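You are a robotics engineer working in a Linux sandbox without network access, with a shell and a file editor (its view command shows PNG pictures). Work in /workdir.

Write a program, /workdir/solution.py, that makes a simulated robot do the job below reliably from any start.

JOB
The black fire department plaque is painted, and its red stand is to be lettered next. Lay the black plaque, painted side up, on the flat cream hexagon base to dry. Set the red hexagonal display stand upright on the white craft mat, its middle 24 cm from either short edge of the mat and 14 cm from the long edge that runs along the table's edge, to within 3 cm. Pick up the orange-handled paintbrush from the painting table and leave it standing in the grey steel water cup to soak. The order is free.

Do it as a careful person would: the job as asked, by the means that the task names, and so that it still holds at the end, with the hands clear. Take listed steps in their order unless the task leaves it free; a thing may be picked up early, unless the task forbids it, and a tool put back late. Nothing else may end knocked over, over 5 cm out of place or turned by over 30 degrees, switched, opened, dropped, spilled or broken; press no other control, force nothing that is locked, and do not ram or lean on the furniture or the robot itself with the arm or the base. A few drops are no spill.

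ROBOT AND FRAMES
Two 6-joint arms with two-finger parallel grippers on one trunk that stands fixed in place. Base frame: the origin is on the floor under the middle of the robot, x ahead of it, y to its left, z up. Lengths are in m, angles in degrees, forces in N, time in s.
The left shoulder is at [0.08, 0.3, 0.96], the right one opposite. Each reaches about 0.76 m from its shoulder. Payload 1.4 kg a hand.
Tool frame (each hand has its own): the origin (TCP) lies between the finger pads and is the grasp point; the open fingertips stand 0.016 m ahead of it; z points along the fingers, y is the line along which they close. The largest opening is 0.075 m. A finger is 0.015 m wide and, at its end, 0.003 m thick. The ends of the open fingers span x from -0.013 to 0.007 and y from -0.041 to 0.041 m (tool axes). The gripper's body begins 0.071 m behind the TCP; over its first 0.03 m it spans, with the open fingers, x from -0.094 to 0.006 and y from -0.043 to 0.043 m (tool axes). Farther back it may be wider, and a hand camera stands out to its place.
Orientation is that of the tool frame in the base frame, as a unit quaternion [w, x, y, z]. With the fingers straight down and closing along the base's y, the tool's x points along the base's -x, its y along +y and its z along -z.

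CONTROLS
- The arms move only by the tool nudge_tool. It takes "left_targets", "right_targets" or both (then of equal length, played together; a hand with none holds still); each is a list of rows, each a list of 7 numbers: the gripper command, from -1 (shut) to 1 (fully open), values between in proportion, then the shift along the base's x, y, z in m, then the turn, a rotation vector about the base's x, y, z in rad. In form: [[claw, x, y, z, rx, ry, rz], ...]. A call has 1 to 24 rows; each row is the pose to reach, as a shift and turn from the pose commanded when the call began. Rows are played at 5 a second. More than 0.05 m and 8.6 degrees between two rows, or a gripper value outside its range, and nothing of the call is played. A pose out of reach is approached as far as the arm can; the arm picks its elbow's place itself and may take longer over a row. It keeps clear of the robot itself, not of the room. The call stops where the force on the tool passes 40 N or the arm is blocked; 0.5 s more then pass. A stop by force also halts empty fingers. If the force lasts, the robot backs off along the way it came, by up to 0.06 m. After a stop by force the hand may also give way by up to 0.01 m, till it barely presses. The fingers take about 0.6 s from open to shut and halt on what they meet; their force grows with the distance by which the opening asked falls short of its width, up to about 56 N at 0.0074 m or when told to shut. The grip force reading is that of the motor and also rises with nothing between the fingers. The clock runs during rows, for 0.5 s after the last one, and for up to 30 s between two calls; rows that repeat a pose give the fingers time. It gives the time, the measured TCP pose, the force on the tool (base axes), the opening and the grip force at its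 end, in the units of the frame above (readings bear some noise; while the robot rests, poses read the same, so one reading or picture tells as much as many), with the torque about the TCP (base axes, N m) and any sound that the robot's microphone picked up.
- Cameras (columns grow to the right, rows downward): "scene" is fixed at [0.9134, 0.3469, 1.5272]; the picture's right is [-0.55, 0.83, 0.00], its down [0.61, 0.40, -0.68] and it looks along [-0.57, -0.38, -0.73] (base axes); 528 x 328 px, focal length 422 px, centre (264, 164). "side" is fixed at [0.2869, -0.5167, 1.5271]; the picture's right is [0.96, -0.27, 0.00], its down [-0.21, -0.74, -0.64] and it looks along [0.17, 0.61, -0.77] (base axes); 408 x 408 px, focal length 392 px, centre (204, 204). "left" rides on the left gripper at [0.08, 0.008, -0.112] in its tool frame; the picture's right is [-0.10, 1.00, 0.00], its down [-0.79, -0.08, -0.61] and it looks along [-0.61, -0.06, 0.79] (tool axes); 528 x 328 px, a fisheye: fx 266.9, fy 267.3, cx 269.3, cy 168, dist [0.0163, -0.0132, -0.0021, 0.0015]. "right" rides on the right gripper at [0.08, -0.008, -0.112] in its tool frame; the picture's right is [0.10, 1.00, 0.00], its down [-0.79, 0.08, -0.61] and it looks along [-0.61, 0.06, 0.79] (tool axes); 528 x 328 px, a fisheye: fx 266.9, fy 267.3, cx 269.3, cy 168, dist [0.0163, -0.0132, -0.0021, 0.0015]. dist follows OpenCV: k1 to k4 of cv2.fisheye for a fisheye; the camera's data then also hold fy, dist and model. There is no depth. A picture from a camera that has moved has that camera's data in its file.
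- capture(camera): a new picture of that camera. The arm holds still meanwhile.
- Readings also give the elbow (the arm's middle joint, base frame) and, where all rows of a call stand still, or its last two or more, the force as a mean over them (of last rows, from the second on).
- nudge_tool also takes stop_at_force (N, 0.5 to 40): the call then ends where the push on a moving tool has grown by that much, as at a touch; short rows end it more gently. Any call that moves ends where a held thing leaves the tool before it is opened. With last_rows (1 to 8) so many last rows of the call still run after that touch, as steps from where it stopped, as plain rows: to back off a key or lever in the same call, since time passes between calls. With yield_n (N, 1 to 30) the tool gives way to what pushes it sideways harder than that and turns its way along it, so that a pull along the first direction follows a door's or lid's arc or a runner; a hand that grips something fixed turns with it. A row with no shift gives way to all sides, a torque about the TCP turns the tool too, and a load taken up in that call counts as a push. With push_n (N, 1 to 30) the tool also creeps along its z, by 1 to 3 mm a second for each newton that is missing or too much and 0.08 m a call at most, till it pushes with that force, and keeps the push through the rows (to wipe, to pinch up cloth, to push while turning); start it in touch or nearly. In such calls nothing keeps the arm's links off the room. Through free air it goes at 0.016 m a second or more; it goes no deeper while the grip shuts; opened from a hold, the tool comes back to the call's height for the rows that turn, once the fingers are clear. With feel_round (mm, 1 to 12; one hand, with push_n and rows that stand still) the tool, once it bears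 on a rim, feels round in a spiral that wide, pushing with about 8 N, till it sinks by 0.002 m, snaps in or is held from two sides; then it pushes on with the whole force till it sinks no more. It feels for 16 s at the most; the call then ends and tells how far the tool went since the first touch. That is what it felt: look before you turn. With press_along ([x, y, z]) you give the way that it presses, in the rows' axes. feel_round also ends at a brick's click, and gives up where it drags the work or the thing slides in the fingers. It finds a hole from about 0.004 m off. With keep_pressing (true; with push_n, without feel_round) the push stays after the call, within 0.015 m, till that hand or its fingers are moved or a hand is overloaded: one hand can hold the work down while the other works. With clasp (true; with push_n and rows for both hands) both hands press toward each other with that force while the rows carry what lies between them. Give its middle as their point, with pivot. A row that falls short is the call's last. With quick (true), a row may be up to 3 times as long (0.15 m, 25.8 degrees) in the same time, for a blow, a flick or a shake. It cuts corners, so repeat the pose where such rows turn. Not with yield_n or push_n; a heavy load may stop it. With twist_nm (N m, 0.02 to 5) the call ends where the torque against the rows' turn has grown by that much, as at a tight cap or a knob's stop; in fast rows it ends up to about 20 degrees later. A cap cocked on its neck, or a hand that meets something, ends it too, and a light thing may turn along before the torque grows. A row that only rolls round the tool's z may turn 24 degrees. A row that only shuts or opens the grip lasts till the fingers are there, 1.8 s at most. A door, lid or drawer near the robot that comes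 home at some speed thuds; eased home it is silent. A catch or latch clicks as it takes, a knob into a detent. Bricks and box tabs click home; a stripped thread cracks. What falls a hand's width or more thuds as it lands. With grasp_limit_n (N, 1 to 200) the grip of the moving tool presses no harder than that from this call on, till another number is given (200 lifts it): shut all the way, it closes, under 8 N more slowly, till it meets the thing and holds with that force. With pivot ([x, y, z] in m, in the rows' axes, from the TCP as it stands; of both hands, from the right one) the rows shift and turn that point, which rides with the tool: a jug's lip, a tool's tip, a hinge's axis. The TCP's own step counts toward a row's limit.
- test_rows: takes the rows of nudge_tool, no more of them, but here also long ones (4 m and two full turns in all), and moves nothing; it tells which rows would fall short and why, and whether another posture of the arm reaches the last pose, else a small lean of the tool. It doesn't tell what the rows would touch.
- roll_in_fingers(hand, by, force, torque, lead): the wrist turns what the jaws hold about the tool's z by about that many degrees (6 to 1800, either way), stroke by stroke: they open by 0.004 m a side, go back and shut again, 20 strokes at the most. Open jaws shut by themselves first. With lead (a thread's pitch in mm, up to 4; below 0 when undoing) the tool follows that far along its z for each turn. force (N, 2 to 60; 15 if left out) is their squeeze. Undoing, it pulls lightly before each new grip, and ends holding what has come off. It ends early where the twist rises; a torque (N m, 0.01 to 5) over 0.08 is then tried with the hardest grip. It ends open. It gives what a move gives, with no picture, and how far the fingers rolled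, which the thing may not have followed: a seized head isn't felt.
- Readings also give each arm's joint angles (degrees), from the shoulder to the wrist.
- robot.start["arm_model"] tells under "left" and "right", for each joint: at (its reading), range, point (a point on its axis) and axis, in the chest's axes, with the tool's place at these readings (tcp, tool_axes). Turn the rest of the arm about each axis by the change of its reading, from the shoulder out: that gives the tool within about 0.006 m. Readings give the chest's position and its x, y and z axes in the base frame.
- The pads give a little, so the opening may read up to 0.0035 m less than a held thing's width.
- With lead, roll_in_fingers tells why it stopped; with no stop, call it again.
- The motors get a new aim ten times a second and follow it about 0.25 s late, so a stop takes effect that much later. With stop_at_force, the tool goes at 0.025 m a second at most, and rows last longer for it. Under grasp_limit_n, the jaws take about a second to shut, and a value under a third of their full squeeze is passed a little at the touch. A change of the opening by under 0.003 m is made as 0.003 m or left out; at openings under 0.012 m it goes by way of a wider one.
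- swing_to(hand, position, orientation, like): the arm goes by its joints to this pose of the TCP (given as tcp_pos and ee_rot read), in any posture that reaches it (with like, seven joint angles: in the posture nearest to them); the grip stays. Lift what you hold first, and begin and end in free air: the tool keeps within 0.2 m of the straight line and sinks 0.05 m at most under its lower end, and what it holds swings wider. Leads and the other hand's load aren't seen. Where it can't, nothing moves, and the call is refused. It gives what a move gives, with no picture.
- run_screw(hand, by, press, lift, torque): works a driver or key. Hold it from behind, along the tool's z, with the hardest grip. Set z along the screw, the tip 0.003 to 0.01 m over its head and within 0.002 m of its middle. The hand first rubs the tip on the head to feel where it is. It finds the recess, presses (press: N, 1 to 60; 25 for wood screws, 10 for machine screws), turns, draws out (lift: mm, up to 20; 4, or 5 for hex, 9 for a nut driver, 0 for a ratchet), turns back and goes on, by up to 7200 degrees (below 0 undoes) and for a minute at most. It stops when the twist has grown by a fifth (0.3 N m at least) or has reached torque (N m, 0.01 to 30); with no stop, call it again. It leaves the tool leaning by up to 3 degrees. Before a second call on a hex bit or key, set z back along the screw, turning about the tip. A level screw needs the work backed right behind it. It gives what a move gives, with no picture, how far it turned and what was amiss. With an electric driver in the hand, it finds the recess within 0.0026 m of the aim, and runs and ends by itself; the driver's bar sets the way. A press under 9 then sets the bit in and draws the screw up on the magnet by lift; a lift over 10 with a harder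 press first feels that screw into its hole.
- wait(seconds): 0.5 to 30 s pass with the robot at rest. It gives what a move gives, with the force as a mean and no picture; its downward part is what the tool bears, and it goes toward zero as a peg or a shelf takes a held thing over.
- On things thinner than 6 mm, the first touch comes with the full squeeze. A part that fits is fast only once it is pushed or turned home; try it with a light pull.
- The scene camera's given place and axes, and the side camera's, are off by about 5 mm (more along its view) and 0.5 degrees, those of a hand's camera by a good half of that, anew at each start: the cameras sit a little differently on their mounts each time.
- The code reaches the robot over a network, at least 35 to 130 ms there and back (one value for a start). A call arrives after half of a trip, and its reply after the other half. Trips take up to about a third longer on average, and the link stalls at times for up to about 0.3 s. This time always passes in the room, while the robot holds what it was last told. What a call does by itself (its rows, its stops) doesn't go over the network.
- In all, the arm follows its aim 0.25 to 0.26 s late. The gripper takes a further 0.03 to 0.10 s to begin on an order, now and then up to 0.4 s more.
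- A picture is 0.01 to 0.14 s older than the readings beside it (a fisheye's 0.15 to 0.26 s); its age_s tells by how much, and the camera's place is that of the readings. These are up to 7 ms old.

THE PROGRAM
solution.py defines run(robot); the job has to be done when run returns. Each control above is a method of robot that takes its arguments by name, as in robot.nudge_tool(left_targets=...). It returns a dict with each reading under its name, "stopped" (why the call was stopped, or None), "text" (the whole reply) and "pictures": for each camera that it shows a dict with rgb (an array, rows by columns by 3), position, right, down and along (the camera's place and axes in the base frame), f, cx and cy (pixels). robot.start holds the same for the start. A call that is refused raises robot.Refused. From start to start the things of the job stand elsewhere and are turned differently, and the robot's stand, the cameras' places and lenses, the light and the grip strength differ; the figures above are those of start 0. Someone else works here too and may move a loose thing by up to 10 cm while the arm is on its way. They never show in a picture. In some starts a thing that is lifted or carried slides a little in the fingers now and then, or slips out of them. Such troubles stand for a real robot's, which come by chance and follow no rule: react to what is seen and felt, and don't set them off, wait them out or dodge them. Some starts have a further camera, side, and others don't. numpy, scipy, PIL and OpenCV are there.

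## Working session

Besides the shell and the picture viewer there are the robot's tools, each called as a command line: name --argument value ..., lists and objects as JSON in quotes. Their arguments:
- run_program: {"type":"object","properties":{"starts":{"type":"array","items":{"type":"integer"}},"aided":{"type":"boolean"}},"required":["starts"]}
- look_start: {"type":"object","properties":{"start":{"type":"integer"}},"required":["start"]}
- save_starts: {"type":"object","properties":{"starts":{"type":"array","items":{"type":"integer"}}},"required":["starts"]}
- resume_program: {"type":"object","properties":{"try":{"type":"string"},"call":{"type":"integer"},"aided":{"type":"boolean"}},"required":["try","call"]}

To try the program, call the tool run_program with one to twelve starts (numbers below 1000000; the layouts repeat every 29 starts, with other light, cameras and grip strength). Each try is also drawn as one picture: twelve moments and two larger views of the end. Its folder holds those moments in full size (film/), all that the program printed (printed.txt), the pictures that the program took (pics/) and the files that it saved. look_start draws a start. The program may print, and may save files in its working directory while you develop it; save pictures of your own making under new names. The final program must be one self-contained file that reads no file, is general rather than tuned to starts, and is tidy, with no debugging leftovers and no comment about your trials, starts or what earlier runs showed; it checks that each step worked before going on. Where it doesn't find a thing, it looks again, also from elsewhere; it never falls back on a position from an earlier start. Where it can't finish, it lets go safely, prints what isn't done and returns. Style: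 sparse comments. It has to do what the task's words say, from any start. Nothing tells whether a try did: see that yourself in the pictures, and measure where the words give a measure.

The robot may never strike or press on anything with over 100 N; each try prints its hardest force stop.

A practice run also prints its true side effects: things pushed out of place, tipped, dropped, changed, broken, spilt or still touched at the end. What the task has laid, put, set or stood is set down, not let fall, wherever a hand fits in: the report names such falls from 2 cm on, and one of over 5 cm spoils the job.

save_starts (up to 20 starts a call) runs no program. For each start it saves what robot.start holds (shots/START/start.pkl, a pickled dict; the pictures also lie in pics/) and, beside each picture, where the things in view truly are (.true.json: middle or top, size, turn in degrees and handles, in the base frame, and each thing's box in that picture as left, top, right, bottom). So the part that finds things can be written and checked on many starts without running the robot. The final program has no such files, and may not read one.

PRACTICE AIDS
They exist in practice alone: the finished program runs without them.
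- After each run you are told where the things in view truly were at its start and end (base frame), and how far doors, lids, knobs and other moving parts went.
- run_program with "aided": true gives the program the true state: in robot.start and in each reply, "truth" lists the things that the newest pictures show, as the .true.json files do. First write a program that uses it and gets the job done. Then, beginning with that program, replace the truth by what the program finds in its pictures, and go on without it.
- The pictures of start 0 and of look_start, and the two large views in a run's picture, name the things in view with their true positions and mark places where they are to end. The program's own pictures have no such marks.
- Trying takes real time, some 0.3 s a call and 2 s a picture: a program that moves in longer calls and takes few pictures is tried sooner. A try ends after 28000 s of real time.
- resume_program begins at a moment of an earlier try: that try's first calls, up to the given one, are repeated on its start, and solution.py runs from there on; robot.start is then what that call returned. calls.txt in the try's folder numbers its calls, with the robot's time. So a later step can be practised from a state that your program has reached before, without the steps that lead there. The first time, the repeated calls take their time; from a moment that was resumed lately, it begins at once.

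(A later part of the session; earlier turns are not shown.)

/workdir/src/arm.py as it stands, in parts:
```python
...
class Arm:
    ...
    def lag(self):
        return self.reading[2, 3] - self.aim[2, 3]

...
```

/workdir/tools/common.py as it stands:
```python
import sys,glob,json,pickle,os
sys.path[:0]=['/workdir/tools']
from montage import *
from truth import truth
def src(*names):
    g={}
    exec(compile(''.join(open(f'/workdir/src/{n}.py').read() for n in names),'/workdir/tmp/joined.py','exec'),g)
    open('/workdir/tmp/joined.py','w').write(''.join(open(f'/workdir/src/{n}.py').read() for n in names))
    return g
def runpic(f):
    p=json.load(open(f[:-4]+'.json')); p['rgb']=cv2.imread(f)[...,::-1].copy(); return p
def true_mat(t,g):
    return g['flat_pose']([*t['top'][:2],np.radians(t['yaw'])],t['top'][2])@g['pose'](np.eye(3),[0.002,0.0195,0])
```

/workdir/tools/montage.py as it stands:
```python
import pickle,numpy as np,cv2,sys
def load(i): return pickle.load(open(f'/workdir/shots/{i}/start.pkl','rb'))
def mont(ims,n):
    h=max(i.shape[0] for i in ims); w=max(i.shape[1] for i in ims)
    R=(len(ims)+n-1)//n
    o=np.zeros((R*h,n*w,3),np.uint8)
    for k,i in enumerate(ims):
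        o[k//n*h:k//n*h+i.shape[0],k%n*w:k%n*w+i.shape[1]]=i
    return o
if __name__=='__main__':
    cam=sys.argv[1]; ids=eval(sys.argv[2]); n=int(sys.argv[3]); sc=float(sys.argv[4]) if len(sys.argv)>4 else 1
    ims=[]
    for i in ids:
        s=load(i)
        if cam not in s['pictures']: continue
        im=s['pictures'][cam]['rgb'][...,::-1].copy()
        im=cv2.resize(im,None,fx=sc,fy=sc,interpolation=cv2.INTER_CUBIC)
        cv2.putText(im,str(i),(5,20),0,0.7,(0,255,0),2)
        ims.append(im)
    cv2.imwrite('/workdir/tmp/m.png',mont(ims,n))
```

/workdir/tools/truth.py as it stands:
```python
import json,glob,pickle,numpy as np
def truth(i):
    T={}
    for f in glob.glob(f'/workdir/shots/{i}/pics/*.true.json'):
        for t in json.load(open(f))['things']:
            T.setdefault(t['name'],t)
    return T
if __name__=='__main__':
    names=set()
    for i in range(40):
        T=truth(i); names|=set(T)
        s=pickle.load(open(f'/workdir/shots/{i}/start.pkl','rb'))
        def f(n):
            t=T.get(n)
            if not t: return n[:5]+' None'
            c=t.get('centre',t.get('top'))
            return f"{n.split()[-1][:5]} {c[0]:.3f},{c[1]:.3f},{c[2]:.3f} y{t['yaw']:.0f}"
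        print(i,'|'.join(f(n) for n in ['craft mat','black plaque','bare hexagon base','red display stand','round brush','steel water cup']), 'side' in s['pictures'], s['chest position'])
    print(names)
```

run_program --starts '[0,1,2,3]' --aided true

```text
start 0: the program ran to its end; ended at 172 s after 135 calls; force stops 0; side effects: none; picture: runs/007_start0/film.png
truly, at the start (base frame, m): black plaque middle [0.379, 0.163, 0.764], turned -155.0 degrees; bare hexagon base middle [0.523, 0.198, 0.769], turned -45.0 degrees; red display stand middle [0.43, 0.329, 0.799], turned -36.0 degrees; craft mat top [0.375, 0.163, 0.762], turned -45.0 degrees; round brush middle [0.502, 0.072, 0.766], turned 51.0 degrees; steel water cup middle [0.657, -0.101, 0.805], turned -142.0 degrees; crumpled paper towel middle [0.318, 0.397, 0.772], its own corners [[0.335, 0.375, 0.77], [0.342, 0.408, 0.769], [0.3, 0.417, 0.764], [0.295, 0.387, 0.769]], 57% lying open; paint palette middle [0.28, 0.28, 0.767], turned -24.0 degrees; nozzle cap middle [0.58, 0.309, 0.891], turned -100.0 degrees; bottle cap middle [0.551, 0.387, 0.831], turned -129.0 degrees; monkey bust middle [0.462, 0.45, 0.806], turned -45.0 degrees; bottle cap middle [0.576, 0.268, 0.824], turned -133.0 degrees; used paper towel middle [0.364, 0.461, 0.772], its own corners [[0.397, 0.453, 0.767], [0.369, 0.492, 0.773], [0.339, 0.479, 0.763], [0.353, 0.433, 0.766]], 71% lying open; water squeeze bottle middle [0.58, 0.309, 0.819], turned -100.0 degrees; thinner bottle middle [0.551, 0.387, 0.794], turned -129.0 degrees; black bottle cap middle [0.427, 0.466, 0.766], turned -45.0 degrees
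truly, at the end (base frame, m): black plaque middle [0.521, 0.199, 0.778], turned -166.0 degrees; bare hexagon base middle [0.521, 0.197, 0.769], turned -45.0 degrees; red display stand middle [0.374, 0.162, 0.799], turned -65.0 degrees; craft mat top [0.375, 0.163, 0.762], turned -45.0 degrees; round brush middle [0.64, -0.088, 0.836], turned -34.0 degrees; steel water cup middle [0.657, -0.101, 0.805], turned -142.0 degrees; paint palette middle [0.28, 0.28, 0.767], turned -24.0 degrees; crumpled paper towel middle [0.318, 0.397, 0.772], its own corners [[0.335, 0.375, 0.77], [0.342, 0.408, 0.769], [0.3, 0.417, 0.764], [0.295, 0.387, 0.769]], 57% lying open; used paper towel middle [0.364, 0.461, 0.772], its own corners [[0.397, 0.453, 0.767], [0.369, 0.492, 0.773], [0.339, 0.479, 0.763], [0.353, 0.433, 0.766]], 71% lying open; monkey bust middle [0.462, 0.45, 0.806], turned -45.0 degrees; black bottle cap middle [0.427, 0.466, 0.766], turned -45.0 degrees; nozzle cap middle [0.58, 0.309, 0.891], turned -100.0 degrees; bottle cap middle [0.551, 0.387, 0.831], turned -129.0 degrees; rescue worker figure middle [0.431, 0.525, 0.792], turned -45.0 degrees; bottle cap middle [0.576, 0.268, 0.824], turned -133.0 degrees; explorer figure middle [0.519, 0.432, 0.791], turned -45.0 degrees
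0.1]
      truth: brush now [372.1   5.2 -19.  206.   97. ] was [136.6   1.7  94.   21.    3. ]
[85 112s] look#26 r placed 470/700 innov [ 0.9  0.8  0.1  0.9  0.7 -0.1] res [-0.  -1.   0.4  0.3  0.1 -0.1]
[86 112s] look#27 l NOT 0/0 innov [0. 0. 0. 0. 0. 0.] res [0. 0. 0. 0. 0. 0.]
[94 120s] down -0.4 0.6 8.1 lag 9.9 10.4
[95 122s] down -0.1 0.0 0.7 lag 6.5 10.4
[96 123s] down 0.9 0.0 -0.1 lag 9.7 10.4
[97 124s] down 1.0 -0.1 -0.3 lag 13.5 10.4
[98 125s] send l 3 [ 3.5 -2.9 17.1 -1.1 -1.6  0.3] [-1.8, 0.6, 3.2] None {}
[98 125s] down 1.1 0.1 -0.6 lag 17.1 10.4
[98 125s] touch -0.6
[98 125s] at goal [ 1.1  0.1 -0.6  0.1 -0.6  0.1]
[99 126s] send l 3 [ 2.3 -2.4 13.8 -0.7 -1.   0.4] [-4.2, 3.2, 1.6] None {}
      truth: brush now [362.9 -11.   13.   74.  114. ] was [372.1   5.2 -19.  206.   97. ]
[101 128s] look#30 r placed 415/700 innov [ 0.1 -0.1 -0.4  0.3  0.2 -0. ] res [ 0.1 -0.  -0.5  0.2  0.1  0. ]
[104 132s] look#31 r placed 421/700 innov [ 0.5 -0.4 -0.3  0.3  0.1  0. ] res [ 0.3 -0.2 -0.3  0.2  0.1  0. ]
[108 140s] PLAN stand 0.23 left lean 35 A to [  0.  -24.5   0. ]
[110 143s] look#34 l NOT 70/138 innov [-0.1 -1.3  0.3 -0.3 -0.1 -0.2] res [-0.1 -1.3  0.3 -0.3 -0.1 -0.2]
[112 144s] look#35 l placed 94/178 innov [ 0.1 -1.7 -0.2  0.1 -0.4 -0.4] res [-0.8 -0.7  0.2  0.1 -0.2 -0.3]
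[115 148s] at goal [-0.9 -0.2 -0.4 -0.1  0.2 -0.2]
[116 148s] look#36 l placed 90/176 innov [ 0.5 -0.5  1.1 -0.1 -0.2 -0.2] res [ 0.2 -0.4  1.  -0.1 -0.1 -0.2]
[117 151s] opening 30.9
      truth: stand now [-88.3 131.8   9.   67.    2. ] was [-80.5 136.8   9.   37.    0. ]
[119 153s] look#37 l placed 83/170 innov [-0.  -1.1  1.  -0.1 -0.1 -0.2] res [ 0.  -0.8  0.9 -0.1 -0.1 -0.2]
      truth: stand now [ -6.9 -23.  -20.   66.    1. ] was [-88.3 131.8   9.   67.    2. ]
[121 156s] look#38 l placed 294/528 innov [-0.5  2.5  0.8 -0.2  0.2  0.2] res [-0.1  1.1  0.6 -0.1  0.1  0.1]
[124 160s] down 0.2 -0.6 5.6 lag 1.4 2.8
[125 161s] down -0.1 1.0 1.8 lag 1.5 2.8
[126 162s] down 2.5 1.5 0.3 lag 4.0 2.8
[127 163s] down 2.2 1.9 0.1 lag 7.6 2.8
[127 163s] touch 0.1
[127 163s] at goal [ 2.2  1.9  0.1  0.7 -0.4  0.1]
      truth: stand now [ -2.  -20.9 -20.   37.    0. ] was [ -6.9 -23.  -20.   66.    1. ]
[132 169s] look#39 l placed 361/564 innov [-0.4  1.   0.2 -0.1  0.1  0.1] res [-0.2  0.7  0.2 -0.1  0.1  0.1]
left [-0.   0.2  0.2 -4.  -0.6 -5.7  8.8  7.8 -9.6 -0.4 -0.5 -3.1 -0.6  0.   0.4  0.1]
right [ 0.1  0.1 -0.  -1.2 -0.3 -2.3  1.4  5.3 -3.6 -0.4  0.6  0.1 -0.2  0.2 -0.4 -0. ]

start 1: the program ran to its end; ended at 206 s after 148 calls; force stops 0; side effects: none; picture: runs/007_start1/film.png
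truly, at the start (base frame, m): black plaque middle [0.392, 0.151, 0.764], turned 119.0 degrees; bare hexagon base middle [0.61, 0.07, 0.769], turned -90.0 degrees; red display stand middle [0.634, 0.252, 0.799], turned -98.0 degrees; craft mat top [0.48, 0.15, 0.762], turned -90.0 degrees; round brush middle [0.51, -0.011, 0.766], turned 14.0 degrees; steel water cup middle [0.45, -0.256, 0.805], turned 36.0 degrees; paint palette middle [0.496, 0.3, 0.767], turned -69.0 degrees; tape scrap middle [0.357, -0.143, 0.762], its own corners [[0.336, -0.146, 0.76], [0.376, -0.154, 0.762], [0.379, -0.139, 0.762], [0.339, -0.132, 0.76]], 100% lying open; pot lid middle [0.517, -0.145, 0.82], turned 180.0 degrees; gesso pot middle [0.517, -0.145, 0.791], turned 180.0 degrees; crumpled paper towel middle [0.605, 0.355, 0.772], its own corners [[0.602, 0.328, 0.77], [0.63, 0.347, 0.769], [0.607, 0.383, 0.764], [0.582, 0.365, 0.769]], 57% lying open; rinse cup middle [0.54, -0.09, 0.786], turned 60.0 degrees; used paper towel middle [0.683, 0.369, 0.772], its own corners [[0.701, 0.339, 0.767], [0.708, 0.387, 0.773], [0.678, 0.399, 0.763], [0.656, 0.356, 0.766]], 71% lying open; bottle cap middle [0.686, -0.132, 0.868], turned 180.0 degrees; brush cleaner bottle middle [0.686, -0.132, 0.816], turned 180.0 degrees; black bottle cap middle [0.731, 0.328, 0.766], turned -90.0 degrees
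truly, at the end (base frame, m): black plaque middle [0.614, 0.074, 0.778], turned 81.0 degrees; bare hexagon base middle [0.611, 0.076, 0.769], turned -89.0 degrees; red display stand middle [0.478, 0.148, 0.799], turned -120.0 degrees; craft mat top [0.48, 0.15, 0.762], turned -90.0 degrees; round brush middle [0.453, -0.278, 0.836], turned 86.0 degrees; steel water cup middle [0.45, -0.256, 0.805], turned 36.0 degrees; tape scrap middle [0.357, -0.143, 0.762], its own corners [[0.336, -0.146, 0.76], [0.376, -0.154, 0.762], [0.379, -0.139, 0.762], [0.339, -0.132, 0.76]], 100% lying open; paint palette middle [0.496, 0.3, 0.767], turned -69.0 degrees; pot lid middle [0.517, -0.145, 0.82], turned 180.0 degrees; gesso pot middle [0.517, -0.145, 0.791], turned 180.0 degrees; crumpled paper towel middle [0.605, 0.355, 0.772], its own corners [[0.602, 0.328, 0.77], [0.63, 0.347, 0.769], [0.607, 0.383, 0.764], [0.582, 0.365, 0.769]], 57% lying open; rinse cup middle [0.54, -0.09, 0.786], turned 60.0 degrees
0.] res [0. 0. 0. 0. 0. 0.]
[106 150s] down 0.4 -1.5 6.2 lag 9.9 10.7
[107 151s] down -0.3 -0.3 0.7 lag 8.4 10.7
[108 152s] down 0.4 0.4 0.2 lag 11.9 10.7
[109 154s] send l 3 [-0.1 -3.  15.3 -1.3 -0.6 -0.2] [-5.0, 6.1, 2.4] None {}
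[109 154s] down 1.0 0.3 -0.5 lag 15.3 10.7
[109 154s] touch -0.5
[109 154s] at goal [ 1.   0.3 -0.5  0.4 -0.5 -0.3]
[110 156s] send l 3 [-0.8 -3.9 16.9 -1.5 -0.8 -0.1] [0.1, 0.2, 0.6] None {}
[111 157s] send l 3 [-0.6 -3.7 16.9 -1.4 -0.7 -0.3] [0.2, 0.3, 0.9] None {}
      truth: brush now [426.  -46.5 176.   74.   53. ] was [414.  -47.5 181.  183.   74. ]
[112 157s] look#28 r placed 392/776 innov [-1.   0.3 -0.8  0.3  0.4  0.1] res [-0.6  0.2 -0.9  0.2  0.2  0.1]
[115 161s] look#29 r placed 413/776 innov [-0.9  0.1  0.   0.1  0.2  0. ] res [-0.8  0.1  0.   0.1  0.1  0. ]
[119 169s] PLAN stand 0.24 left lean 35 A to [  0.  -24.5   0. ]
[121 172s] look#32 l placed 141/235 innov [ 1.  -1.1  2.4  0.3 -0.   0. ] res [ 0.6 -1.   1.4  0.2  0.   0.1]
[123 174s] look#33 l placed 129/230 innov [ 0.1 -0.8  1.9  0.2  0.1  0.1] res [ 0.3 -0.6  1.3  0.2  0.   0.1]
[126 178s] at goal [ 1.1  3.9  5.3  0.7 -0.1 -0.1]
[127 178s] look#34 l placed 125/229 innov [-0.1 -0.2  0.9  0.1 -0.1 -0.1] res [-0.1 -0.1  0.7  0.1 -0.1 -0.1]
[128 181s] opening 30.8
[129 183s] send l 6 [ -5.1   0.8 -18.6   0.1   2.   -0.2] [0.8, -0.1, -3.1] None {}
      truth: stand now [-106.   125.5   -7.    51.     3. ] was [-104.   134.5   -8.    37.     0. ]
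[130 183s] look#35 l placed 145/252 innov [ 0.4 -0.3  0.2 -0.2 -0.1 -0.1] res [ 0.1 -0.2  0.4 -0.1 -0.1 -0.1]
      truth: stand now [ -9.  -26.5 -29.   57.    2. ] was [-106.   125.5   -7.    51.     3. ]
[132 186s] look#36 l placed 326/540 innov [-0.8  0.5  0.5  0.   0.2  0.2] res [-0.2  0.2  0.4  0.   0.1  0.2]
[135 190s] down 1.2 1.1 11.4 lag 0.8 0
[136 191s] down -0.1 -0.9 6.2 lag -0.5 0
[137 192s] down -0.7 -2.4 0.5 lag -2.2 0
[138 193s] down 1.1 2.7 0.4 lag 1.8 0
[139 195s] down 1.2 3.0 -1.0 lag 4.4 0
[140 196s] down 1.9 2.7 -1.2 lag 8.3 0
[140 196s] touch -1.2
[140 196s] at goal [ 1.9  2.7 -1.2  0.8 -0.3 -0. ]
      truth: stand now [ -0.  -21.5 -30.   37.    0. ] was [ -9.  -26.5 -29.   57.    2. ]
[145 202s] look#37 l placed 359/550 innov [ 1.8 -0.4  0.5  0.1  0.1 -0.2] res [ 0.8 -0.3  0.4  0.1  0.1 -0.1]
left [ -0.2   0.2   0.2   0.7  -2.6  -0.2  -5.9 -15.8 -11.3  -0.6   1.5   1.4   1.2   0.2   0.1  -0. ]
right [ -0.1   0.4   0.1   0.3  -0.5  -3.7  -2.7  -9.3 -12.    0.7  -1.3   3.3   1.4   0.1  -0.5  -0.1]

start 2: the program ran to its end; ended at 157 s after 118 calls; force stops 0; side effects: none; picture: runs/007_start2/film.png
truly, at the start (base frame, m): black plaque middle [0.428, 0.039, 0.764], turned 108.0 degrees; bare hexagon base middle [0.533, 0.102, 0.769], turned -136.0 degrees; red display stand middle [0.447, 0.242, 0.799], turned -43.0 degrees; craft mat top [0.41, 0.057, 0.762], turned -45.0 degrees; round brush middle [0.478, -0.061, 0.766], turned 29.0 degrees; steel water cup middle [0.648, -0.275, 0.805], turned -71.0 degrees; crumpled paper towel middle [0.354, 0.291, 0.772], its own corners [[0.37, 0.269, 0.77], [0.377, 0.302, 0.769], [0.335, 0.311, 0.764], [0.33, 0.281, 0.769]], 57% lying open; used paper towel middle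 [0.399, 0.355, 0.772], its own corners [[0.432, 0.347, 0.767], [0.404, 0.386, 0.773], [0.374, 0.373, 0.763], [0.389, 0.327, 0.766]], 71% lying open; monkey bust middle [0.498, 0.343, 0.806], turned -45.0 degrees; black bottle cap middle [0.462, 0.36, 0.766], turned -45.0 degrees; rescue worker figure middle [0.467, 0.419, 0.792], turned -45.0 degrees; tape scrap middle [0.53, -0.237, 0.762], its own corners [[0.518, -0.255, 0.76], [0.551, -0.232, 0.762], [0.543, -0.22, 0.762], [0.51, -0.242, 0.76]], 100% lying open; paint palette middle [0.315, 0.174, 0.767], turned -24.0 degrees; explorer figure middle [0.555, 0.326, 0.791], turned -45.0 degrees; bottle cap middle [0.587, 0.281, 0.831], turned -129.0 degrees; thinner bottle middle [0.587, 0.281, 0.794], turned -129.0 degrees
truly, at the end (base frame, m): black plaque middle [0.531, 0.11, 0.778], turned 116.0 degrees; bare hexagon base middle [0.532, 0.108, 0.769], turned -135.0 degrees; red display stand middle [0.407, 0.057, 0.799], turned -75.0 degrees; craft mat top [0.41, 0.057, 0.762], turned -45.0 degrees; round brush middle [0.639, -0.257, 0.836], turned -51.0 degrees; steel water cup middle [0.648, -0.275, 0.805], turned -71.0 degrees; crumpled paper towel middle [0.354, 0.291, 0.772], its own corners [[0.37, 0.269, 0.77], [0.377, 0.302, 0.769], [0.335, 0.311, 0.764], [0.33, 0.281, 0.769]], 57% lying open; used paper towel middle [0.399, 0.355, 0.772], its own corners [[0.432, 0.347, 0.767], [0.404, 0.386, 0.773], [0.374, 0.373, 0.763], [0.389, 0.327, 0.766]], 71% lying open; paint palette middle [0.315, 0.174, 0.767], turned -24.0 degrees; monkey bust middle [0.498, 0.343, 0.806], turned -45.0 degrees; black bottle cap middle [0.462, 0.36, 0.766], turned -45.0 degrees; rescue worker figure middle [0.467,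 0.419, 0.792], turned -45.0 degrees; tape scrap middle [0.53, -0.237, 0.762], its own corners [[0.518, -0.255, 0.76], [0.551, -0.232, 0.762], [0.543, -0.22, 0.762], [0.51, -0.242, 0.76]], 100% lying open; bottle cap middle [0.587, 0.281, 0.831], turned -129.0 degrees; explorer figure middle [0.555, 0.326, 0.791], turned -45.0 degrees; bottle cap middle [0.579, 0.398, 0.827], turned -75.0 degrees
  0.1] res [ 0.6 -1.8 -1.8  0.3  0.2 -0.1]
[75 102s] down -0.5 -0.2 5.2 lag 3.7 5.7
[76 103s] down 1.4 0.7 5.1 lag 7.6 5.7
[77 104s] down -0.7 -0.1 -2.9 lag 3.6 5.7
[78 105s] down -1.0 -0.6 -3.8 lag 6.7 5.7
[79 106s] down -0.3 0.2 -3.8 lag 10.6 5.7
[79 106s] touch -3.8
[79 106s] at goal [-0.3  0.2 -3.8  0.5 -0.   0.4]
      truth: brush now [382.  -79.6  -6.   74.   53. ] was [380.5 -83.8  -1.  202.   78. ]
[82 110s] look#22 l NOT 64/88 innov [-0.7  0.6 -1.8  0.3  0.7 -0.2] res [-0.7  0.6 -1.8  0.3  0.7 -0.2]
[85 113s] look#23 l NOT 63/88 innov [-0.6  0.7 -1.8  0.3  0.7 -0.2] res [-0.6  0.7 -1.8  0.3  0.7 -0.2]
[89 122s] PLAN stand 0.2 left lean 35 A to [  0.  -24.5   0. ]
[91 125s] look#26 l placed 85/167 innov [ 1.8  0.   1.5 -0.  -0.4 -0.2] res [ 0.7 -0.7  0.9 -0.  -0.2 -0.1]
[93 127s] look#27 l placed 110/202 innov [ 1.1 -2.1  1.   0.1 -0.3 -0.4] res [ 0.7 -1.2  0.9  0.1 -0.3 -0.3]
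[96 130s] at goal [-0.3 -0.2 -0.1  0.1  0.3 -0. ]
[97 130s] look#28 l placed 107/194 innov [ 0.1 -0.3  1.1  0.2 -0.3 -0.3] res [ 0.  -0.3  1.   0.1 -0.2 -0.3]
[98 133s] opening 30.8
      truth: stand now [-116.6  131.8    3.    63.     2. ] was [-106.7  137.5    2.    37.     0. ]
[100 135s] look#29 l placed 102/190 innov [ 0.  -1.6  0.6  0.  -0.2 -0.3] res [ 0.  -1.   0.7  0.1 -0.2 -0.3]
      truth: stand now [-10.5 -18.1 -29.   57.    5. ] was [-116.6  131.8    3.    63.     2. ]
[102 139s] look#30 l placed 314/540 innov [-0.2  2.6 -1.4  0.1  0.4  0. ] res [-0.3  1.2 -0.7  0.   0.2 -0. ]
[105 142s] down 2.2 0.2 12.0 lag 7.7 2.7
[106 144s] down 2.4 0.6 11.3 lag 10.8 2.7
[107 145s] send l 3 [ 7.  -4.1 12.8 -1.  -2.2  0.1] [-1.8, 2.5, 4.4] None {}
[107 145s] down 3.0 1.8 9.4 lag 12.8 2.7
[108 146s] send l 3 [10.4 -4.6 12.9 -1.  -3.   0.3] [-0.7, 1.6, 3.0] None {}
[108 146s] down 2.8 1.9 9.2 lag 12.9 2.7
[109 147s] send l 2 [11.7 -5.3 12.1 -1.2 -3.1  0.3] [-1.2, 2.4, 2.3] None {}
[109 147s] down 1.3 0.4 7.8 lag 12.1 2.7
[110 148s] send l 3 [12.8 -5.9 15.7 -1.4 -3.2  0.3] [0.4, 0.7, 4.2] None {}
[110 148s] down 1.3 0.3 7.4 lag 15.7 2.7
[110 148s] touch 7.4
[110 148s] at goal [ 1.3  0.3  7.4 -0.1 -0.3 -0. ]
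      truth: stand now [ -4.1 -21.6 -30.   37.    0. ] was [-10.5 -18.1 -29.   57.    5. ]
[115 154s] look#31 l placed 370/593 innov [-0.5  0.7 -1.6  0.1  0.1 -0.1] res [-0.3  0.5 -1.2  0.1  0.1 -0. ]
left [ 0.2 -0.2  0.1 -3.   1.6 -3.2 14.4  8.9 -4.9  0.8  2.1 -0.  -0.1  0.3  0.   0. ]
right [ 0.  -0.   0.   2.9  1.6 -0.6 -9.4  0.1 -7.2 -0.4  1.3  0.3  0.5  0.1  0.2 -0. ]

start 3: the program ran to its end; ended at 194 s after 155 calls; force stops 0; side effects: none; picture: runs/007_start3/film.png
truly, at the start (base frame, m): black plaque middle [0.343, 0.078, 0.764], turned -116.0 degrees; bare hexagon base middle [0.494, 0.22, 0.769], turned -101.0 degrees; red display stand middle [0.407, 0.346, 0.799], turned -36.0 degrees; craft mat top [0.375, 0.163, 0.762], turned -45.0 degrees; round brush middle [0.526, 0.064, 0.766], turned -142.0 degrees; steel water cup middle [0.619, -0.228, 0.805], turned 140.0 degrees; crumpled paper towel middle [0.318, 0.397, 0.772], its own corners [[0.335, 0.375, 0.77], [0.342, 0.408, 0.769], [0.3, 0.417, 0.764], [0.295, 0.387, 0.769]], 57% lying open; paint palette middle [0.28, 0.28, 0.767], turned -24.0 degrees; nozzle cap middle [0.58, 0.309, 0.891], turned -100.0 degrees; bottle cap middle [0.551, 0.387, 0.831], turned -129.0 degrees; monkey bust middle [0.462, 0.45, 0.806], turned -45.0 degrees; bottle cap middle [0.576, 0.268, 0.824], turned -133.0 degrees; used paper towel middle [0.364, 0.461, 0.772], its own corners [[0.397, 0.453, 0.767], [0.369, 0.492, 0.773], [0.339, 0.479, 0.763], [0.353, 0.433, 0.766]], 71% lying open; water squeeze bottle middle [0.58, 0.309, 0.819], turned -100.0 degrees; thinner bottle middle [0.551, 0.387, 0.794], turned -129.0 degrees; black bottle cap middle [0.427, 0.466, 0.766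], turned -45.0 degrees
truly, at the end (base frame, m): black plaque middle [0.496, 0.219, 0.778], turned -165.0 degrees; bare hexagon base middle [0.493, 0.22, 0.769], turned -100.0 degrees; red display stand middle [0.377, 0.161, 0.799], turned -75.0 degrees; craft mat top [0.375, 0.163, 0.762], turned -45.0 degrees; round brush middle [0.636, -0.216, 0.837], turned -146.0 degrees; steel water cup middle [0.619, -0.228, 0.805], turned 140.0 degrees; paint palette middle [0.28, 0.28, 0.767], turned -24.0 degrees; crumpled paper towel middle [0.318, 0.397, 0.772], its own corners [[0.335, 0.375, 0.77], [0.342, 0.408, 0.769], [0.3, 0.417, 0.764], [0.295, 0.387, 0.769]], 57% lying open; used paper towel middle [0.364, 0.461, 0.772], its own corners [[0.397, 0.453, 0.767], [0.369, 0.492, 0.773], [0.339, 0.479, 0.763], [0.353, 0.433, 0.766]], 71% lying open; monkey bust middle [0.462, 0.45, 0.806], turned -45.0 degrees; black bottle cap middle [0.427, 0.466, 0.766], turned -45.0 degrees; nozzle cap middle [0.58, 0.309, 0.891], turned -100.0 degrees; bottle cap middle [0.551, 0.387, 0.831], turned -129.0 degrees; bottle cap middle [0.576, 0.268, 0.824], turned -133.0 degrees; rescue worker figure middle [0.431, 0.525, 0.792], turned -45.0 degrees; explorer figure middle [0.519, 0.432, 0.791], turned -45.0 degrees
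one {}
[111 140s] down 0.5 0.3 7.0 lag 5.6 9.7
[112 141s] down 1.2 0.1 7.4 lag 10.0 9.7
[113 142s] down 1.3 0.1 6.6 lag 13.2 9.7
[114 143s] send l 3 [ 1.7 -3.2 17.2 -1.4 -1.7  0.1] [4.3, -5.3, 1.2] None {}
[114 143s] down 1.3 0.2 6.5 lag 17.2 9.7
[115 144s] send l 3 [ 2.3 -3.9 20.9 -2.5 -2.6  0.3] [-4.5, 4.2, 0.8] None {}
[115 144s] down 1.1 0.0 6.1 lag 20.9 9.7
[116 146s] send l 3 [ 3.4 -4.3 24.9 -3.4 -3.4  0.2] [-1.1, -0.5, 0.6] None {}
[116 146s] down 1.3 0.5 6.1 lag 24.9 9.7
[116 146s] touch 6.1
[116 146s] at goal [ 1.3  0.5  6.1 -0.1 -1.2 -0.1]
      truth: brush now [ 451.3 -103.6 -102.    75.    72. ] was [ 442.8 -105.1 -100.   173.    83. ]
[119 148s] look#30 r placed 302/520 innov [ 0.2  0.8  0.   0.3 -0.   0.2] res [ 0.1  0.4 -0.   0.2 -0.1  0.2]
[121 152s] send l 5 [  0.4   1.3 -14.7   0.8   0.9  -0.1] [-0.5, 1.5, -3.0] None {}
[122 152s] look#31 r placed 331/519 innov [-0.1  0.5 -0.3  0.2 -0.   0.1] res [-0.   0.4 -0.3  0.1 -0.   0.1]
[127 161s] PLAN stand 0.21 left lean 35 A to [  0.  -24.5   0. ]
[129 164s] look#34 l placed 78/138 innov [ 1.2 -0.5  1.7 -0.  -0.4 -0.3] res [ 0.6 -1.2  1.1  0.  -0.3 -0.2]
[131 166s] look#35 l placed 79/163 innov [ 1.  -1.8  0.7 -0.  -0.4 -0.5] res [ 0.8 -1.4  1.2 -0.  -0.4 -0.4]
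[134 169s] at goal [-1.5 -0.  -1.2  0.   0.3 -0.1]
[135 169s] look#36 l placed 83/161 innov [ 1.2 -0.5  1.4 -0.  -0.2 -0.3] res [ 1.  -0.6  1.2 -0.  -0.2 -0.2]
[136 172s] opening 30.7
      truth: stand now [-116.6  127.6    9.    69.     2. ] was [-108.8  132.5    9.    37.     0. ]
[138 174s] look#37 l placed 71/153 innov [ 0.4 -1.2  0.3 -0.1 -0.2 -0.3] res [ 0.4 -0.9  0.7 -0.1 -0.2 -0.3]
      truth: stand now [ -7.7 -20.9 -29.   65.    1. ] was [-116.6  127.6    9.    69.     2. ]
[140 177s] look#38 l placed 315/525 innov [ 0.9  1.7  0.9 -0.   0.2  0. ] res [ 0.3  0.9  0.5 -0.1  0.1 -0. ]
[143 181s] down -3.1 -0.9 4.8 lag -2.6 1.3
[144 182s] down -0.7 -0.8 4.1 lag -2.9 1.3
[145 183s] down 2.7 -0.0 1.8 lag -1.1 1.3
[146 184s] down 5.0 2.2 1.9 lag 3.2 1.3
[147 185s] down 6.0 1.9 1.4 lag 6.9 1.3
[147 185s] touch 1.4
[147 185s] at goal [ 6.   1.9  1.4  0.5 -1.4 -0. ]
      truth: stand now [  0.8 -19.5 -30.   37.    0. ] was [ -7.7 -20.9 -29.   65.    1. ]
[152 191s] look#39 l placed 372/560 innov [-0.5  0.5 -0.5  0.   0.1 -0.1] res [-0.3  0.5 -0.3  0.   0.1 -0.1]
left [ 0.  -0.   0.3  2.3  0.6 -1.4 -3.3  5.8 -1.   0.  -4.7  1.6  1.7  0.  -0.  -0.1]
right [ 0.1 -0.2 -0.   1.1 -0.2  0.8  4.3  3.5 -3.6 -0.4  0.2 -0.6  0.2  0.1 -0.2  0. ]
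```

```bash
cd /workdir && for k in 0 1 2 3; do echo "=== $k"; grep -v "look#\| down \| send " runs/007_start$k/printed.txt | cut -c1-170; done
```

```text
=== 0
[18 29s] PLAN plaque 0.2 left lean 0 A to [ 77.9 109.9  14. ]
[28 41s] touch 0.5
[28 41s] at goal [-0.5 -0.3  0.5  0.   0.3  0. ]
[30 43s] opening 60.2
      truth: plaque now [  -2.7  -16.  -110.    24.     1. ] was [   0.8  -16.7 -110.     2.     0. ]
      truth: plaque now [  80.7  109.9 -120.    48.     1. ] was [  -2.7  -16.  -110.    24.     1. ]
[40 54s] touch 0.4
[40 54s] at goal [ 0.  -0.2  0.4  0.1  0.1  0.1]
      truth: plaque now [  75.8  109.2 -121.    16.     0. ] was [  80.7  109.9 -120.    48.     1. ]
[45 60s] PLAN brush 0.72 left lean -30 B to [382.4 -17.4  90.1]
[55 72s] touch 2.8
[55 72s] at goal [ 1.  -0.1  2.8  0.1 -0.4  0. ]
[57 74s] opening 6.1
      truth: brush now [147.2   3.8  95.   22.    2. ] was [152.1   6.   96.    4.    0. ]
[59 76s] travel l [355.3 -31.1 253.7] cost 6.98
TROUBLE no clear way for the left arm
      truth: brush now [146.5   3.1  95.    4.    0. ] was [147.2   3.8  95.   22.    2. ]
[65 79s] PLAN brush 0.42 left lean -10 B to [376.7   2.5  89.8]
[76 92s] touch -0.3
[76 92s] at goal [ 0.3  0.3 -0.3  0.5 -0.2 -0.2]
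[78 95s] opening 6.8
      truth: brush now [136.6   1.7  94.   21.    3. ] was [146.5   3.1  95.    4.    0. ]
      truth: brush now [372.1   5.2 -19.  206.   97. ] was [136.6   1.7  94.   21.    3. ]
[98 125s] touch -0.6
[98 125s] at goal [ 1.1  0.1 -0.6  0.1 -0.6  0.1]
      truth: brush now [362.9 -11.   13.   74.  114. ] was [372.1   5.2 -19.  206.   97. ]
[108 140s] PLAN stand 0.23 left lean 35 A to [  0.  -24.5   0. ]
[115 148s] at goal [-0.9 -0.2 -0.4 -0.1  0.2 -0.2]
[117 151s] opening 30.9
      truth: stand now [-88.3 131.8   9.   67.    2. ] was [-80.5 136.8   9.   37.    0. ]
      truth: stand now [ -6.9 -23.  -20.   66.    1. ] was [-88.3 131.8   9.   67.    2. ]
[127 163s] touch 0.1
[127 163s] at goal [ 2.2  1.9  0.1  0.7 -0.4  0.1]
      truth: stand now [ -2.  -20.9 -20.   37.    0. ] was [ -6.9 -23.  -20.   66.    1. ]
left [-0.   0.2  0.2 -4.  -0.6 -5.7  8.8  7.8 -9.6 -0.4 -0.5 -3.1 -0.6  0.   0.4  0.1]
right [ 0.1  0.1 -0.  -1.2 -0.3 -2.3  1.4  5.3 -3.6 -0.4  0.6  0.1 -0.2  0.2 -0.4 -0. ]
=== 1
[18 27s] PLAN plaque 0.7 left lean 30 A to [ 78.  110.5  14. ]
[29 40s] touch -1.1
[29 40s] at goal [ 0.6  0.9 -1.1  0.2 -0.   0. ]
[31 42s] opening 60.1
      truth: plaque now [  -6.  -115.5  208.    25.     2. ] was [  -3.  -107.5  209.     2.     0. ]
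      truth: plaque now [ 78.  111.5 170.   47.    1. ] was [  -6.  -115.5  208.    25.     2. ]
[42 56s] touch 1.1
[42 56s] at goal [ 1.2  3.3  1.1  0.7 -0.3 -0. ]
      truth: plaque now [ 74.  114.5 171.   16.    0. ] was [ 78.  111.5 170.   47.    1. ]
      truth: base now [ 72.  111.5   1.    7.    0. ] was [ 78.  110.5   0.    7.    0. ]
[47 62s] PLAN brush 0.52 right lean 20 A to [105. -60.   0.]
[59 83s] touch 0.3
[59 83s] at goal [-0.5  1.1  0.3  0.6  0.2  0.1]
[61 86s] opening 7.5
      truth: brush now [162.    5.5 104.   28.    1. ] was [159.   10.5 104.    4.    0. ]
      truth: brush now [111.  -57.5 140.   26.    1. ] was [162.    5.5 104.   28.    1. ]
[73 100s] touch 2.4
[73 100s] at goal [ 0.   0.6  2.4  0.1  0.2 -0.2]
      truth: brush now [106.  -60.5 140.    4.    0. ] was [111.  -57.5 140.   26.    1. ]
[78 106s] PLAN brush 0.17 left lean -10 B to [419.9 -47.3  88.4]
[89 125s] touch 1.0
[89 125s] at goal [ 0.3 -0.   1.   0.3 -0.   0.1]
[91 128s] opening 6.9
      truth: brush now [101.  -65.5 140.   24.    2. ] was [106.  -60.5 140.    4.    0. ]
[95 137s] travel r [ 470.  -198.1  306.9] cost 0.97
      truth: brush now [414.  -47.5 181.  183.   74. ] was [101.  -65.5 140.   24.    2. ]
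[109 154s] touch -0.5
[109 154s] at goal [ 1.   0.3 -0.5  0.4 -0.5 -0.3]
      truth: brush now [426.  -46.5 176.   74.   53. ] was [414.  -47.5 181.  183.   74. ]
[119 169s] PLAN stand 0.24 left lean 35 A to [  0.  -24.5   0. ]
[126 178s] at goal [ 1.1  3.9  5.3  0.7 -0.1 -0.1]
[128 181s] opening 30.8
      truth: stand now [-106.   125.5   -7.    51.     3. ] was [-104.   134.5   -8.    37.     0. ]
      truth: stand now [ -9.  -26.5 -29.   57.    2. ] was [-106.   125.5   -7.    51.     3. ]
[140 196s] touch -1.2
[140 196s] at goal [ 1.9  2.7 -1.2  0.8 -0.3 -0. ]
      truth: stand now [ -0.  -21.5 -30.   37.    0. ] was [ -9.  -26.5 -29.   57.    2. ]
left [ -0.2   0.2   0.2   0.7  -2.6  -0.2  -5.9 -15.8 -11.3  -0.6   1.5   1.4   1.2   0.2   0.1  -0. ]
right [ -0.1   0.4   0.1   0.3  -0.5  -3.7  -2.7  -9.3 -12.    0.7  -1.3   3.3   1.4   0.1  -0.5  -0.1]
=== 2
[18 27s] PLAN plaque 0.27 left lean 20 A to [53.2 99.3 14. ]
[29 40s] touch -0.1
[29 40s] at goal [ 1.6  0.2 -0.1 -0.  -0.3  0.1]
[31 42s] opening 60.2
      truth: plaque now [ 13.6 -20.9 154.   26.    2. ] was [ 23.5 -19.5 153.    2.    0. ]
      truth: plaque now [ 51.   97.2 161.   47.    0. ] was [ 13.6 -20.9 154.   26.    2. ]
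[42 55s] touch -0.6
[42 55s] at goal [ 0.9 -0.  -0.6  0.2 -0.2 -0. ]
      truth: plaque now [ 46.1 103.5 161.   16.    0. ] was [ 51.   97.2 161.   47.    0. ]
      truth: base now [ 48.2 102.8 -90.    7.    0. ] was [ 53.2  99.3 -91.    7.    0. ]
[47 60s] PLAN brush 0.52 right lean 20 A to [382.5 -82.1  85. ]
[58 76s] touch 2.6
[58 76s] at goal [-0.1  0.1  2.6  0.1 -0.1  0.1]
[60 78s] opening 6.6
      truth: brush now [126.  -65.5  74.   19.    2. ] was [129.5 -54.9  74.    4.    0. ]
[62 80s] travel r [375.6 -99.4 235.9] cost 2.31
      truth: brush now [380.5 -83.8  -1.  202.   78. ] was [126.  -65.5  74.   19.    2. ]
[79 106s] touch -3.8
[79 106s] at goal [-0.3  0.2 -3.8  0.5 -0.   0.4]
      truth: brush now [382.  -79.6  -6.   74.   53. ] was [380.5 -83.8  -1.  202.   78. ]
[89 122s] PLAN stand 0.2 left lean 35 A to [  0.  -24.5   0. ]
[96 130s] at goal [-0.3 -0.2 -0.1  0.1  0.3 -0. ]
[98 133s] opening 30.8
      truth: stand now [-116.6  131.8    3.    63.     2. ] was [-106.7  137.5    2.    37.     0. ]
      truth: stand now [-10.5 -18.1 -29.   57.    5. ] was [-116.6  131.8    3.    63.     2. ]
[110 148s] touch 7.4
[110 148s] at goal [ 1.3  0.3  7.4 -0.1 -0.3 -0. ]
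      truth: stand now [ -4.1 -21.6 -30.   37.    0. ] was [-10.5 -18.1 -29.   57.    5. ]
left [ 0.2 -0.2  0.1 -3.   1.6 -3.2 14.4  8.9 -4.9  0.8  2.1 -0.  -0.1  0.3  0.   0. ]
right [ 0.  -0.   0.   2.9  1.6 -0.6 -9.4  0.1 -7.2 -0.4  1.3  0.3  0.5  0.1  0.2 -0. ]
=== 3
[18 28s] PLAN plaque 0.1 left lean 0 A to [ 41.8 105.   14. ]
      truth: plaque now [ 97.7 -96.6 -70.    2.    0. ] was [  35.5 -102.2  -71.     2.     0. ]
[23 34s] PLAN plaque 0.09 left lean 0 A to [ 41.8 105.   14. ]
[35 45s] touch -3.9
[35 45s] at goal [-2.4 -0.  -3.9 -0.3  0.9 -0. ]
[37 47s] opening 60.2
      truth: plaque now [100.5 -92.3 -70.   28.    1. ] was [ 97.7 -96.6 -70.    2.    0. ]
      truth: plaque now [  46.1  102.1 -120.    49.     1. ] was [100.5 -92.3 -70.   28.    1. ]
[48 61s] touch -1.2
[48 61s] at goal [ 0.7  0.1 -1.2  0.3 -0.1  0.1]
      truth: plaque now [  44.   105.7 -120.    16.     0. ] was [  46.1  102.1 -120.    49.     1. ]
[53 66s] PLAN brush 1.96 left lean 20 B to [140.   0.   0.]
[64 83s] touch -1.8
[64 83s] at goal [-0.8  0.  -1.8 -0.2  0.1  0. ]
[66 85s] opening 7.7
      truth: brush now [162.8  15.1 -97.   22.    2. ] was [174.8  17.3 -97.    4.    0. ]
      truth: brush now [140.1   2.4 -80.   37.    1. ] was [162.8  15.1 -97.   22.    2. ]
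[77 98s] touch -0.4
[77 98s] at goal [-0.9  0.2 -0.4 -0.  -0.1 -0. ]
      truth: brush now [139.4   0.3 -80.    4.    0. ] was [140.1   2.4 -80.   37.    1. ]
[82 104s] PLAN brush 0.23 left lean 0 B to [ 451.4 -110.1   89.2]
[94 116s] touch -1.6
[94 116s] at goal [ 1.3  1.  -1.6  0.3 -0.3 -0. ]
[96 119s] opening 6.4
      truth: brush now [128.8  -3.2 -80.   23.    3. ] was [139.4   0.3 -80.    4.    0. ]
[98 121s] travel l [ 438.1 -101.6  238.9] cost 0.57
      truth: brush now [ 442.8 -105.1 -100.   173.    83. ] was [128.8  -3.2 -80.   23.    3. ]
[105 131s] travel l [ 438.1 -101.6  238.9] cost 1.9
[116 146s] touch 6.1
[116 146s] at goal [ 1.3  0.5  6.1 -0.1 -1.2 -0.1]
      truth: brush now [ 451.3 -103.6 -102.    75.    72. ] was [ 442.8 -105.1 -100.   173.    83. ]
[127 161s] PLAN stand 0.21 left lean 35 A to [  0.  -24.5   0. ]
[134 169s] at goal [-1.5 -0.  -1.2  0.   0.3 -0.1]
[136 172s] opening 30.7
      truth: stand now [-116.6  127.6    9.    69.     2. ] was [-108.8  132.5    9.    37.     0. ]
      truth: stand now [ -7.7 -20.9 -29.   65.    1. ] was [-116.6  127.6    9.    69.     2. ]
[147 185s] touch 1.4
[147 185s] at goal [ 6.   1.9  1.4  0.5 -1.4 -0. ]
      truth: stand now [  0.8 -19.5 -30.   37.    0. ] was [ -7.7 -20.9 -29.   65.    1. ]
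left [ 0.  -0.   0.3  2.3  0.6 -1.4 -3.3  5.8 -1.   0.  -4.7  1.6  1.7  0.  -0.  -0.1]
right [ 0.1 -0.2 -0.   1.1 -0.2  0.8  4.3  3.5 -3.6 -0.4  0.2 -0.6  0.2  0.1 -0.2  0. ]
```

View /workdir/runs/007_start1/film.png

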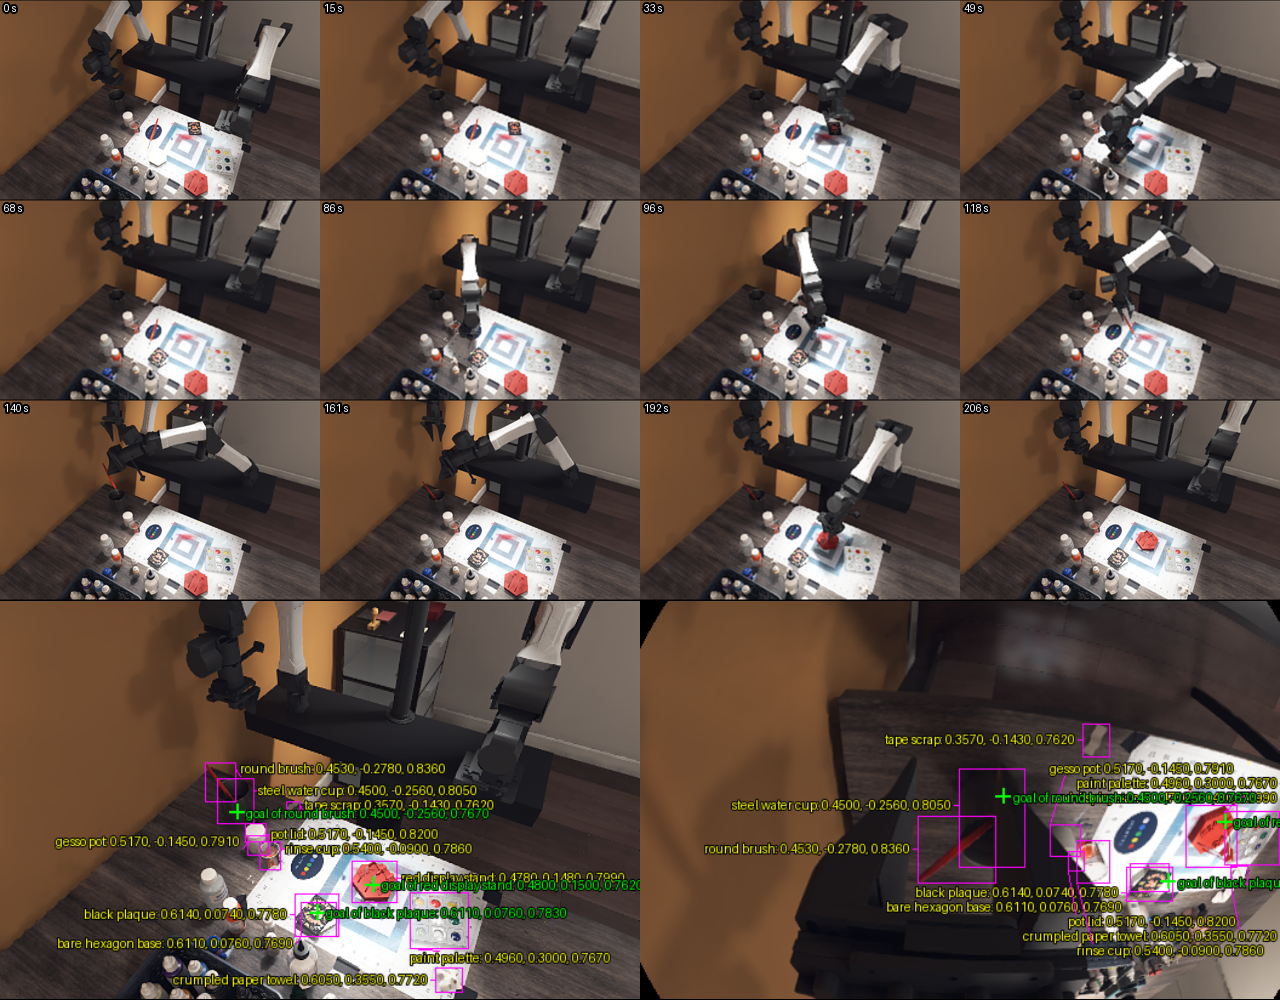

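```bash
cd /workdir && cat > tools/lag.py <<'EOF'
import sys; sys.path[:0]=['/workdir/tools']
from common import *
import matplotlib
EOF
python -c "import matplotlib" 2>&1; cat > tools/lag.py <<'EOF'
import sys; sys.path[:0]=['/workdir/tools']
from common import *
np.set_printoptions(precision=2,suppress=True,linewidth=200)
for k in range(4):
    D=pickle.load(open(f'runs/007_start{k}/views.pkl','rb'))
    for side in ('left','right'):
        S=[s for s in D['sends'] if s[0]==side]
        if len(S)<25: continue
        aim=np.degrees([s[1] for s in S]); rd=np.degrees([s[2] for s in S])
        mv=np.diff(rd,axis=0); lag=(aim-rd)[1:]
        print(k,side,len(S))
        for j in range(6):
            p=lag[mv[:,j]>0.4,j]; m=lag[mv[:,j]<-0.4,j]
            f=lambda x:'n=%2d %s'%(len(x),np.percentile(x,[10,50,90])) if len(x) else ''
            print('  J',j,'plus',f(p),' minus',f(m))
EOF
python tools/lag.py
```

```text
Traceback (most recent call last):
  File "<string>", line 1, in <module>
    import matplotlib
ModuleNotFoundError: No module named 'matplotlib'
0 left 86
  J 0 plus n=15 [0.02 0.16 0.26]  minus n=11 [-0.32 -0.18 -0.12]
  J 1 plus n=34 [0.19 0.51 0.77]  minus n=19 [-1.09 -0.7  -0.08]
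  J 2 plus n=30 [-0.09  0.42  0.87]  minus n=18 [-0.64 -0.38  0.65]
  J 3 plus n=17 [-0.4   0.15  0.64]  minus n=46 [-1.04 -0.51 -0.03]
  J 4 plus n= 9 [-0.08  0.36  0.57]  minus n=11 [-0.4  -0.27  0.12]
  J 5 plus n=15 [-0.11  0.16  0.37]  minus n=13 [-0.35 -0.17 -0.06]
1 left 76
  J 0 plus n=11 [0.16 0.22 0.34]  minus n= 8 [-0.53 -0.25 -0.07]
  J 1 plus n=28 [-0.03  0.46  0.82]  minus n=16 [-1.1  -0.67  0.21]
  J 2 plus n=25 [-0.41  0.18  0.87]  minus n=19 [-1.12 -0.48  1.06]
  J 3 plus n=16 [-0.22  0.25  1.01]  minus n=41 [-0.94 -0.43 -0.01]
  J 4 plus n= 8 [0.32 0.44 0.63]  minus n= 9 [-0.35 -0.21  0.17]
  J 5 plus n=10 [-0.03  0.25  0.58]  minus n= 9 [-0.39 -0.13 -0.01]
1 right 32
  J 0 plus n= 6 [-0.19  0.16  0.3 ]  minus n= 6 [-0.37 -0.17 -0.05]
  J 1 plus n=10 [0.23 0.66 1.51]  minus n= 8 [-1.27 -0.86 -0.18]
  J 2 plus n=13 [-0.23  0.56  0.86]  minus n=10 [-1.02 -0.17  0.79]
  J 3 plus n=10 [-0.48  0.04  0.46]  minus n=13 [-0.84 -0.23  0.11]
  J 4 plus n= 4 [0.04 0.17 0.22]  minus n= 5 [-0.55 -0.48  0.3 ]
  J 5 plus n= 5 [-0.21  0.3   0.4 ]  minus n= 6 [-0.41 -0.23 -0.07]
2 left 52
  J 0 plus n= 9 [0.11 0.19 0.24]  minus n= 9 [-0.18 -0.07 -0.02]
  J 1 plus n=21 [0.4  0.66 1.  ]  minus n= 9 [-0.91 -0.55 -0.35]
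  J 2 plus n=17 [-0.09  0.18  0.44]  minus n=12 [-0.93 -0.72 -0.43]
  J 3 plus n=13 [0.19 0.38 0.46]  minus n=25 [-0.73 -0.28  0.07]
  J 4 plus n= 7 [-0.2   0.24  0.49]  minus n=11 [-0.4  -0.23  0.09]
  J 5 plus n= 8 [-0.02  0.29  0.56]  minus n= 8 [-0.46 -0.26 -0.02]
2 right 32
  J 0 plus n= 3 [0.17 0.17 0.22]  minus n= 5 [-0.28 -0.25 -0.23]
  J 1 plus n=16 [-0.36  0.64  0.96]  minus n= 5 [-0.99 -0.8  -0.29]
  J 2 plus n= 8 [-0.07  0.24  0.46]  minus n=11 [-0.84 -0.6   0.44]
  J 3 plus n= 9 [-1.09 -0.05  0.62]  minus n=14 [-0.58 -0.13  0.18]
  J 4 plus n= 2 [0.23 0.26 0.29]  minus n= 6 [-0.64 -0.45  0.12]
  J 5 plus n= 6 [-0.08  0.35  0.5 ]  minus n= 7 [-0.34 -0.14  0.41]
3 left 106
  J 0 plus n=12 [-0.02  0.15  0.34]  minus n=13 [-0.34 -0.21 -0.12]
  J 1 plus n=37 [0.17 0.66 1.11]  minus n=21 [-1.16 -0.68  0.51]
  J 2 plus n=32 [-0.25  0.31  0.86]  minus n=25 [-0.8  -0.38  0.16]
  J 3 plus n=24 [-0.89  0.13  0.42]  minus n=50 [-0.95 -0.32  0.13]
  J 4 plus n=11 [-0.03  0.35  0.74]  minus n= 7 [-0.55 -0.34 -0.22]
  J 5 plus n=12 [0.04 0.24 0.4 ]  minus n=18 [-0.48 -0.37 -0.17]
```

```bash
cd /workdir && cat > tools/views.py <<'EOF'
import sys; sys.path[:0]=['/workdir/tools']
from common import *
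def loadrun(d): return pickle.load(open(f'/workdir/runs/{d}/views.pkl','rb'))
def rgb(v): return cv2.imdecode(v['jpg'],1)
def mkview(G,v):
    T=v['told']
    p=dict(rgb=rgb(v),f=v['f'][0],fy=v['f'][1],cx=v['c'][0]+.5,cy=v['c'][1]+.5,right=T[:3,0],down=T[:3,1],along=T[:3,2],position=T[:3,3])
    if v['dist'] is not None: p.update(model='fisheye',dist=v['dist'])
    V=G['View'](p); V.T=v['T']; V.free=cv2.imdecode(v['free'],0).astype(np.float32); V.cam=v['cam']
    return V
if __name__=='__main__':
    D=loadrun(sys.argv[1]); ids=eval(sys.argv[2]); n=int(sys.argv[3]); sc=float(sys.argv[4]) if len(sys.argv)>4 else 1
    ims=[]
    for i in ids:
        if i>=len(D['views']): break
        v=D['views'][i]; im=cv2.resize(rgb(v)[...,::-1],None,fx=sc,fy=sc,interpolation=cv2.INTER_CUBIC if sc>1 else cv2.INTER_AREA)
        cv2.putText(im,f"{i} {v['cam']} {v['label']}",(5,16),0,0.5,(0,255,0),1); ims.append(im)
    cv2.imwrite('/workdir/tmp/m.png',mont(ims,n))
EOF
python tools/views.py 007_start3 "range(2,18)" 4 0.9
```

```text
(no output)
```

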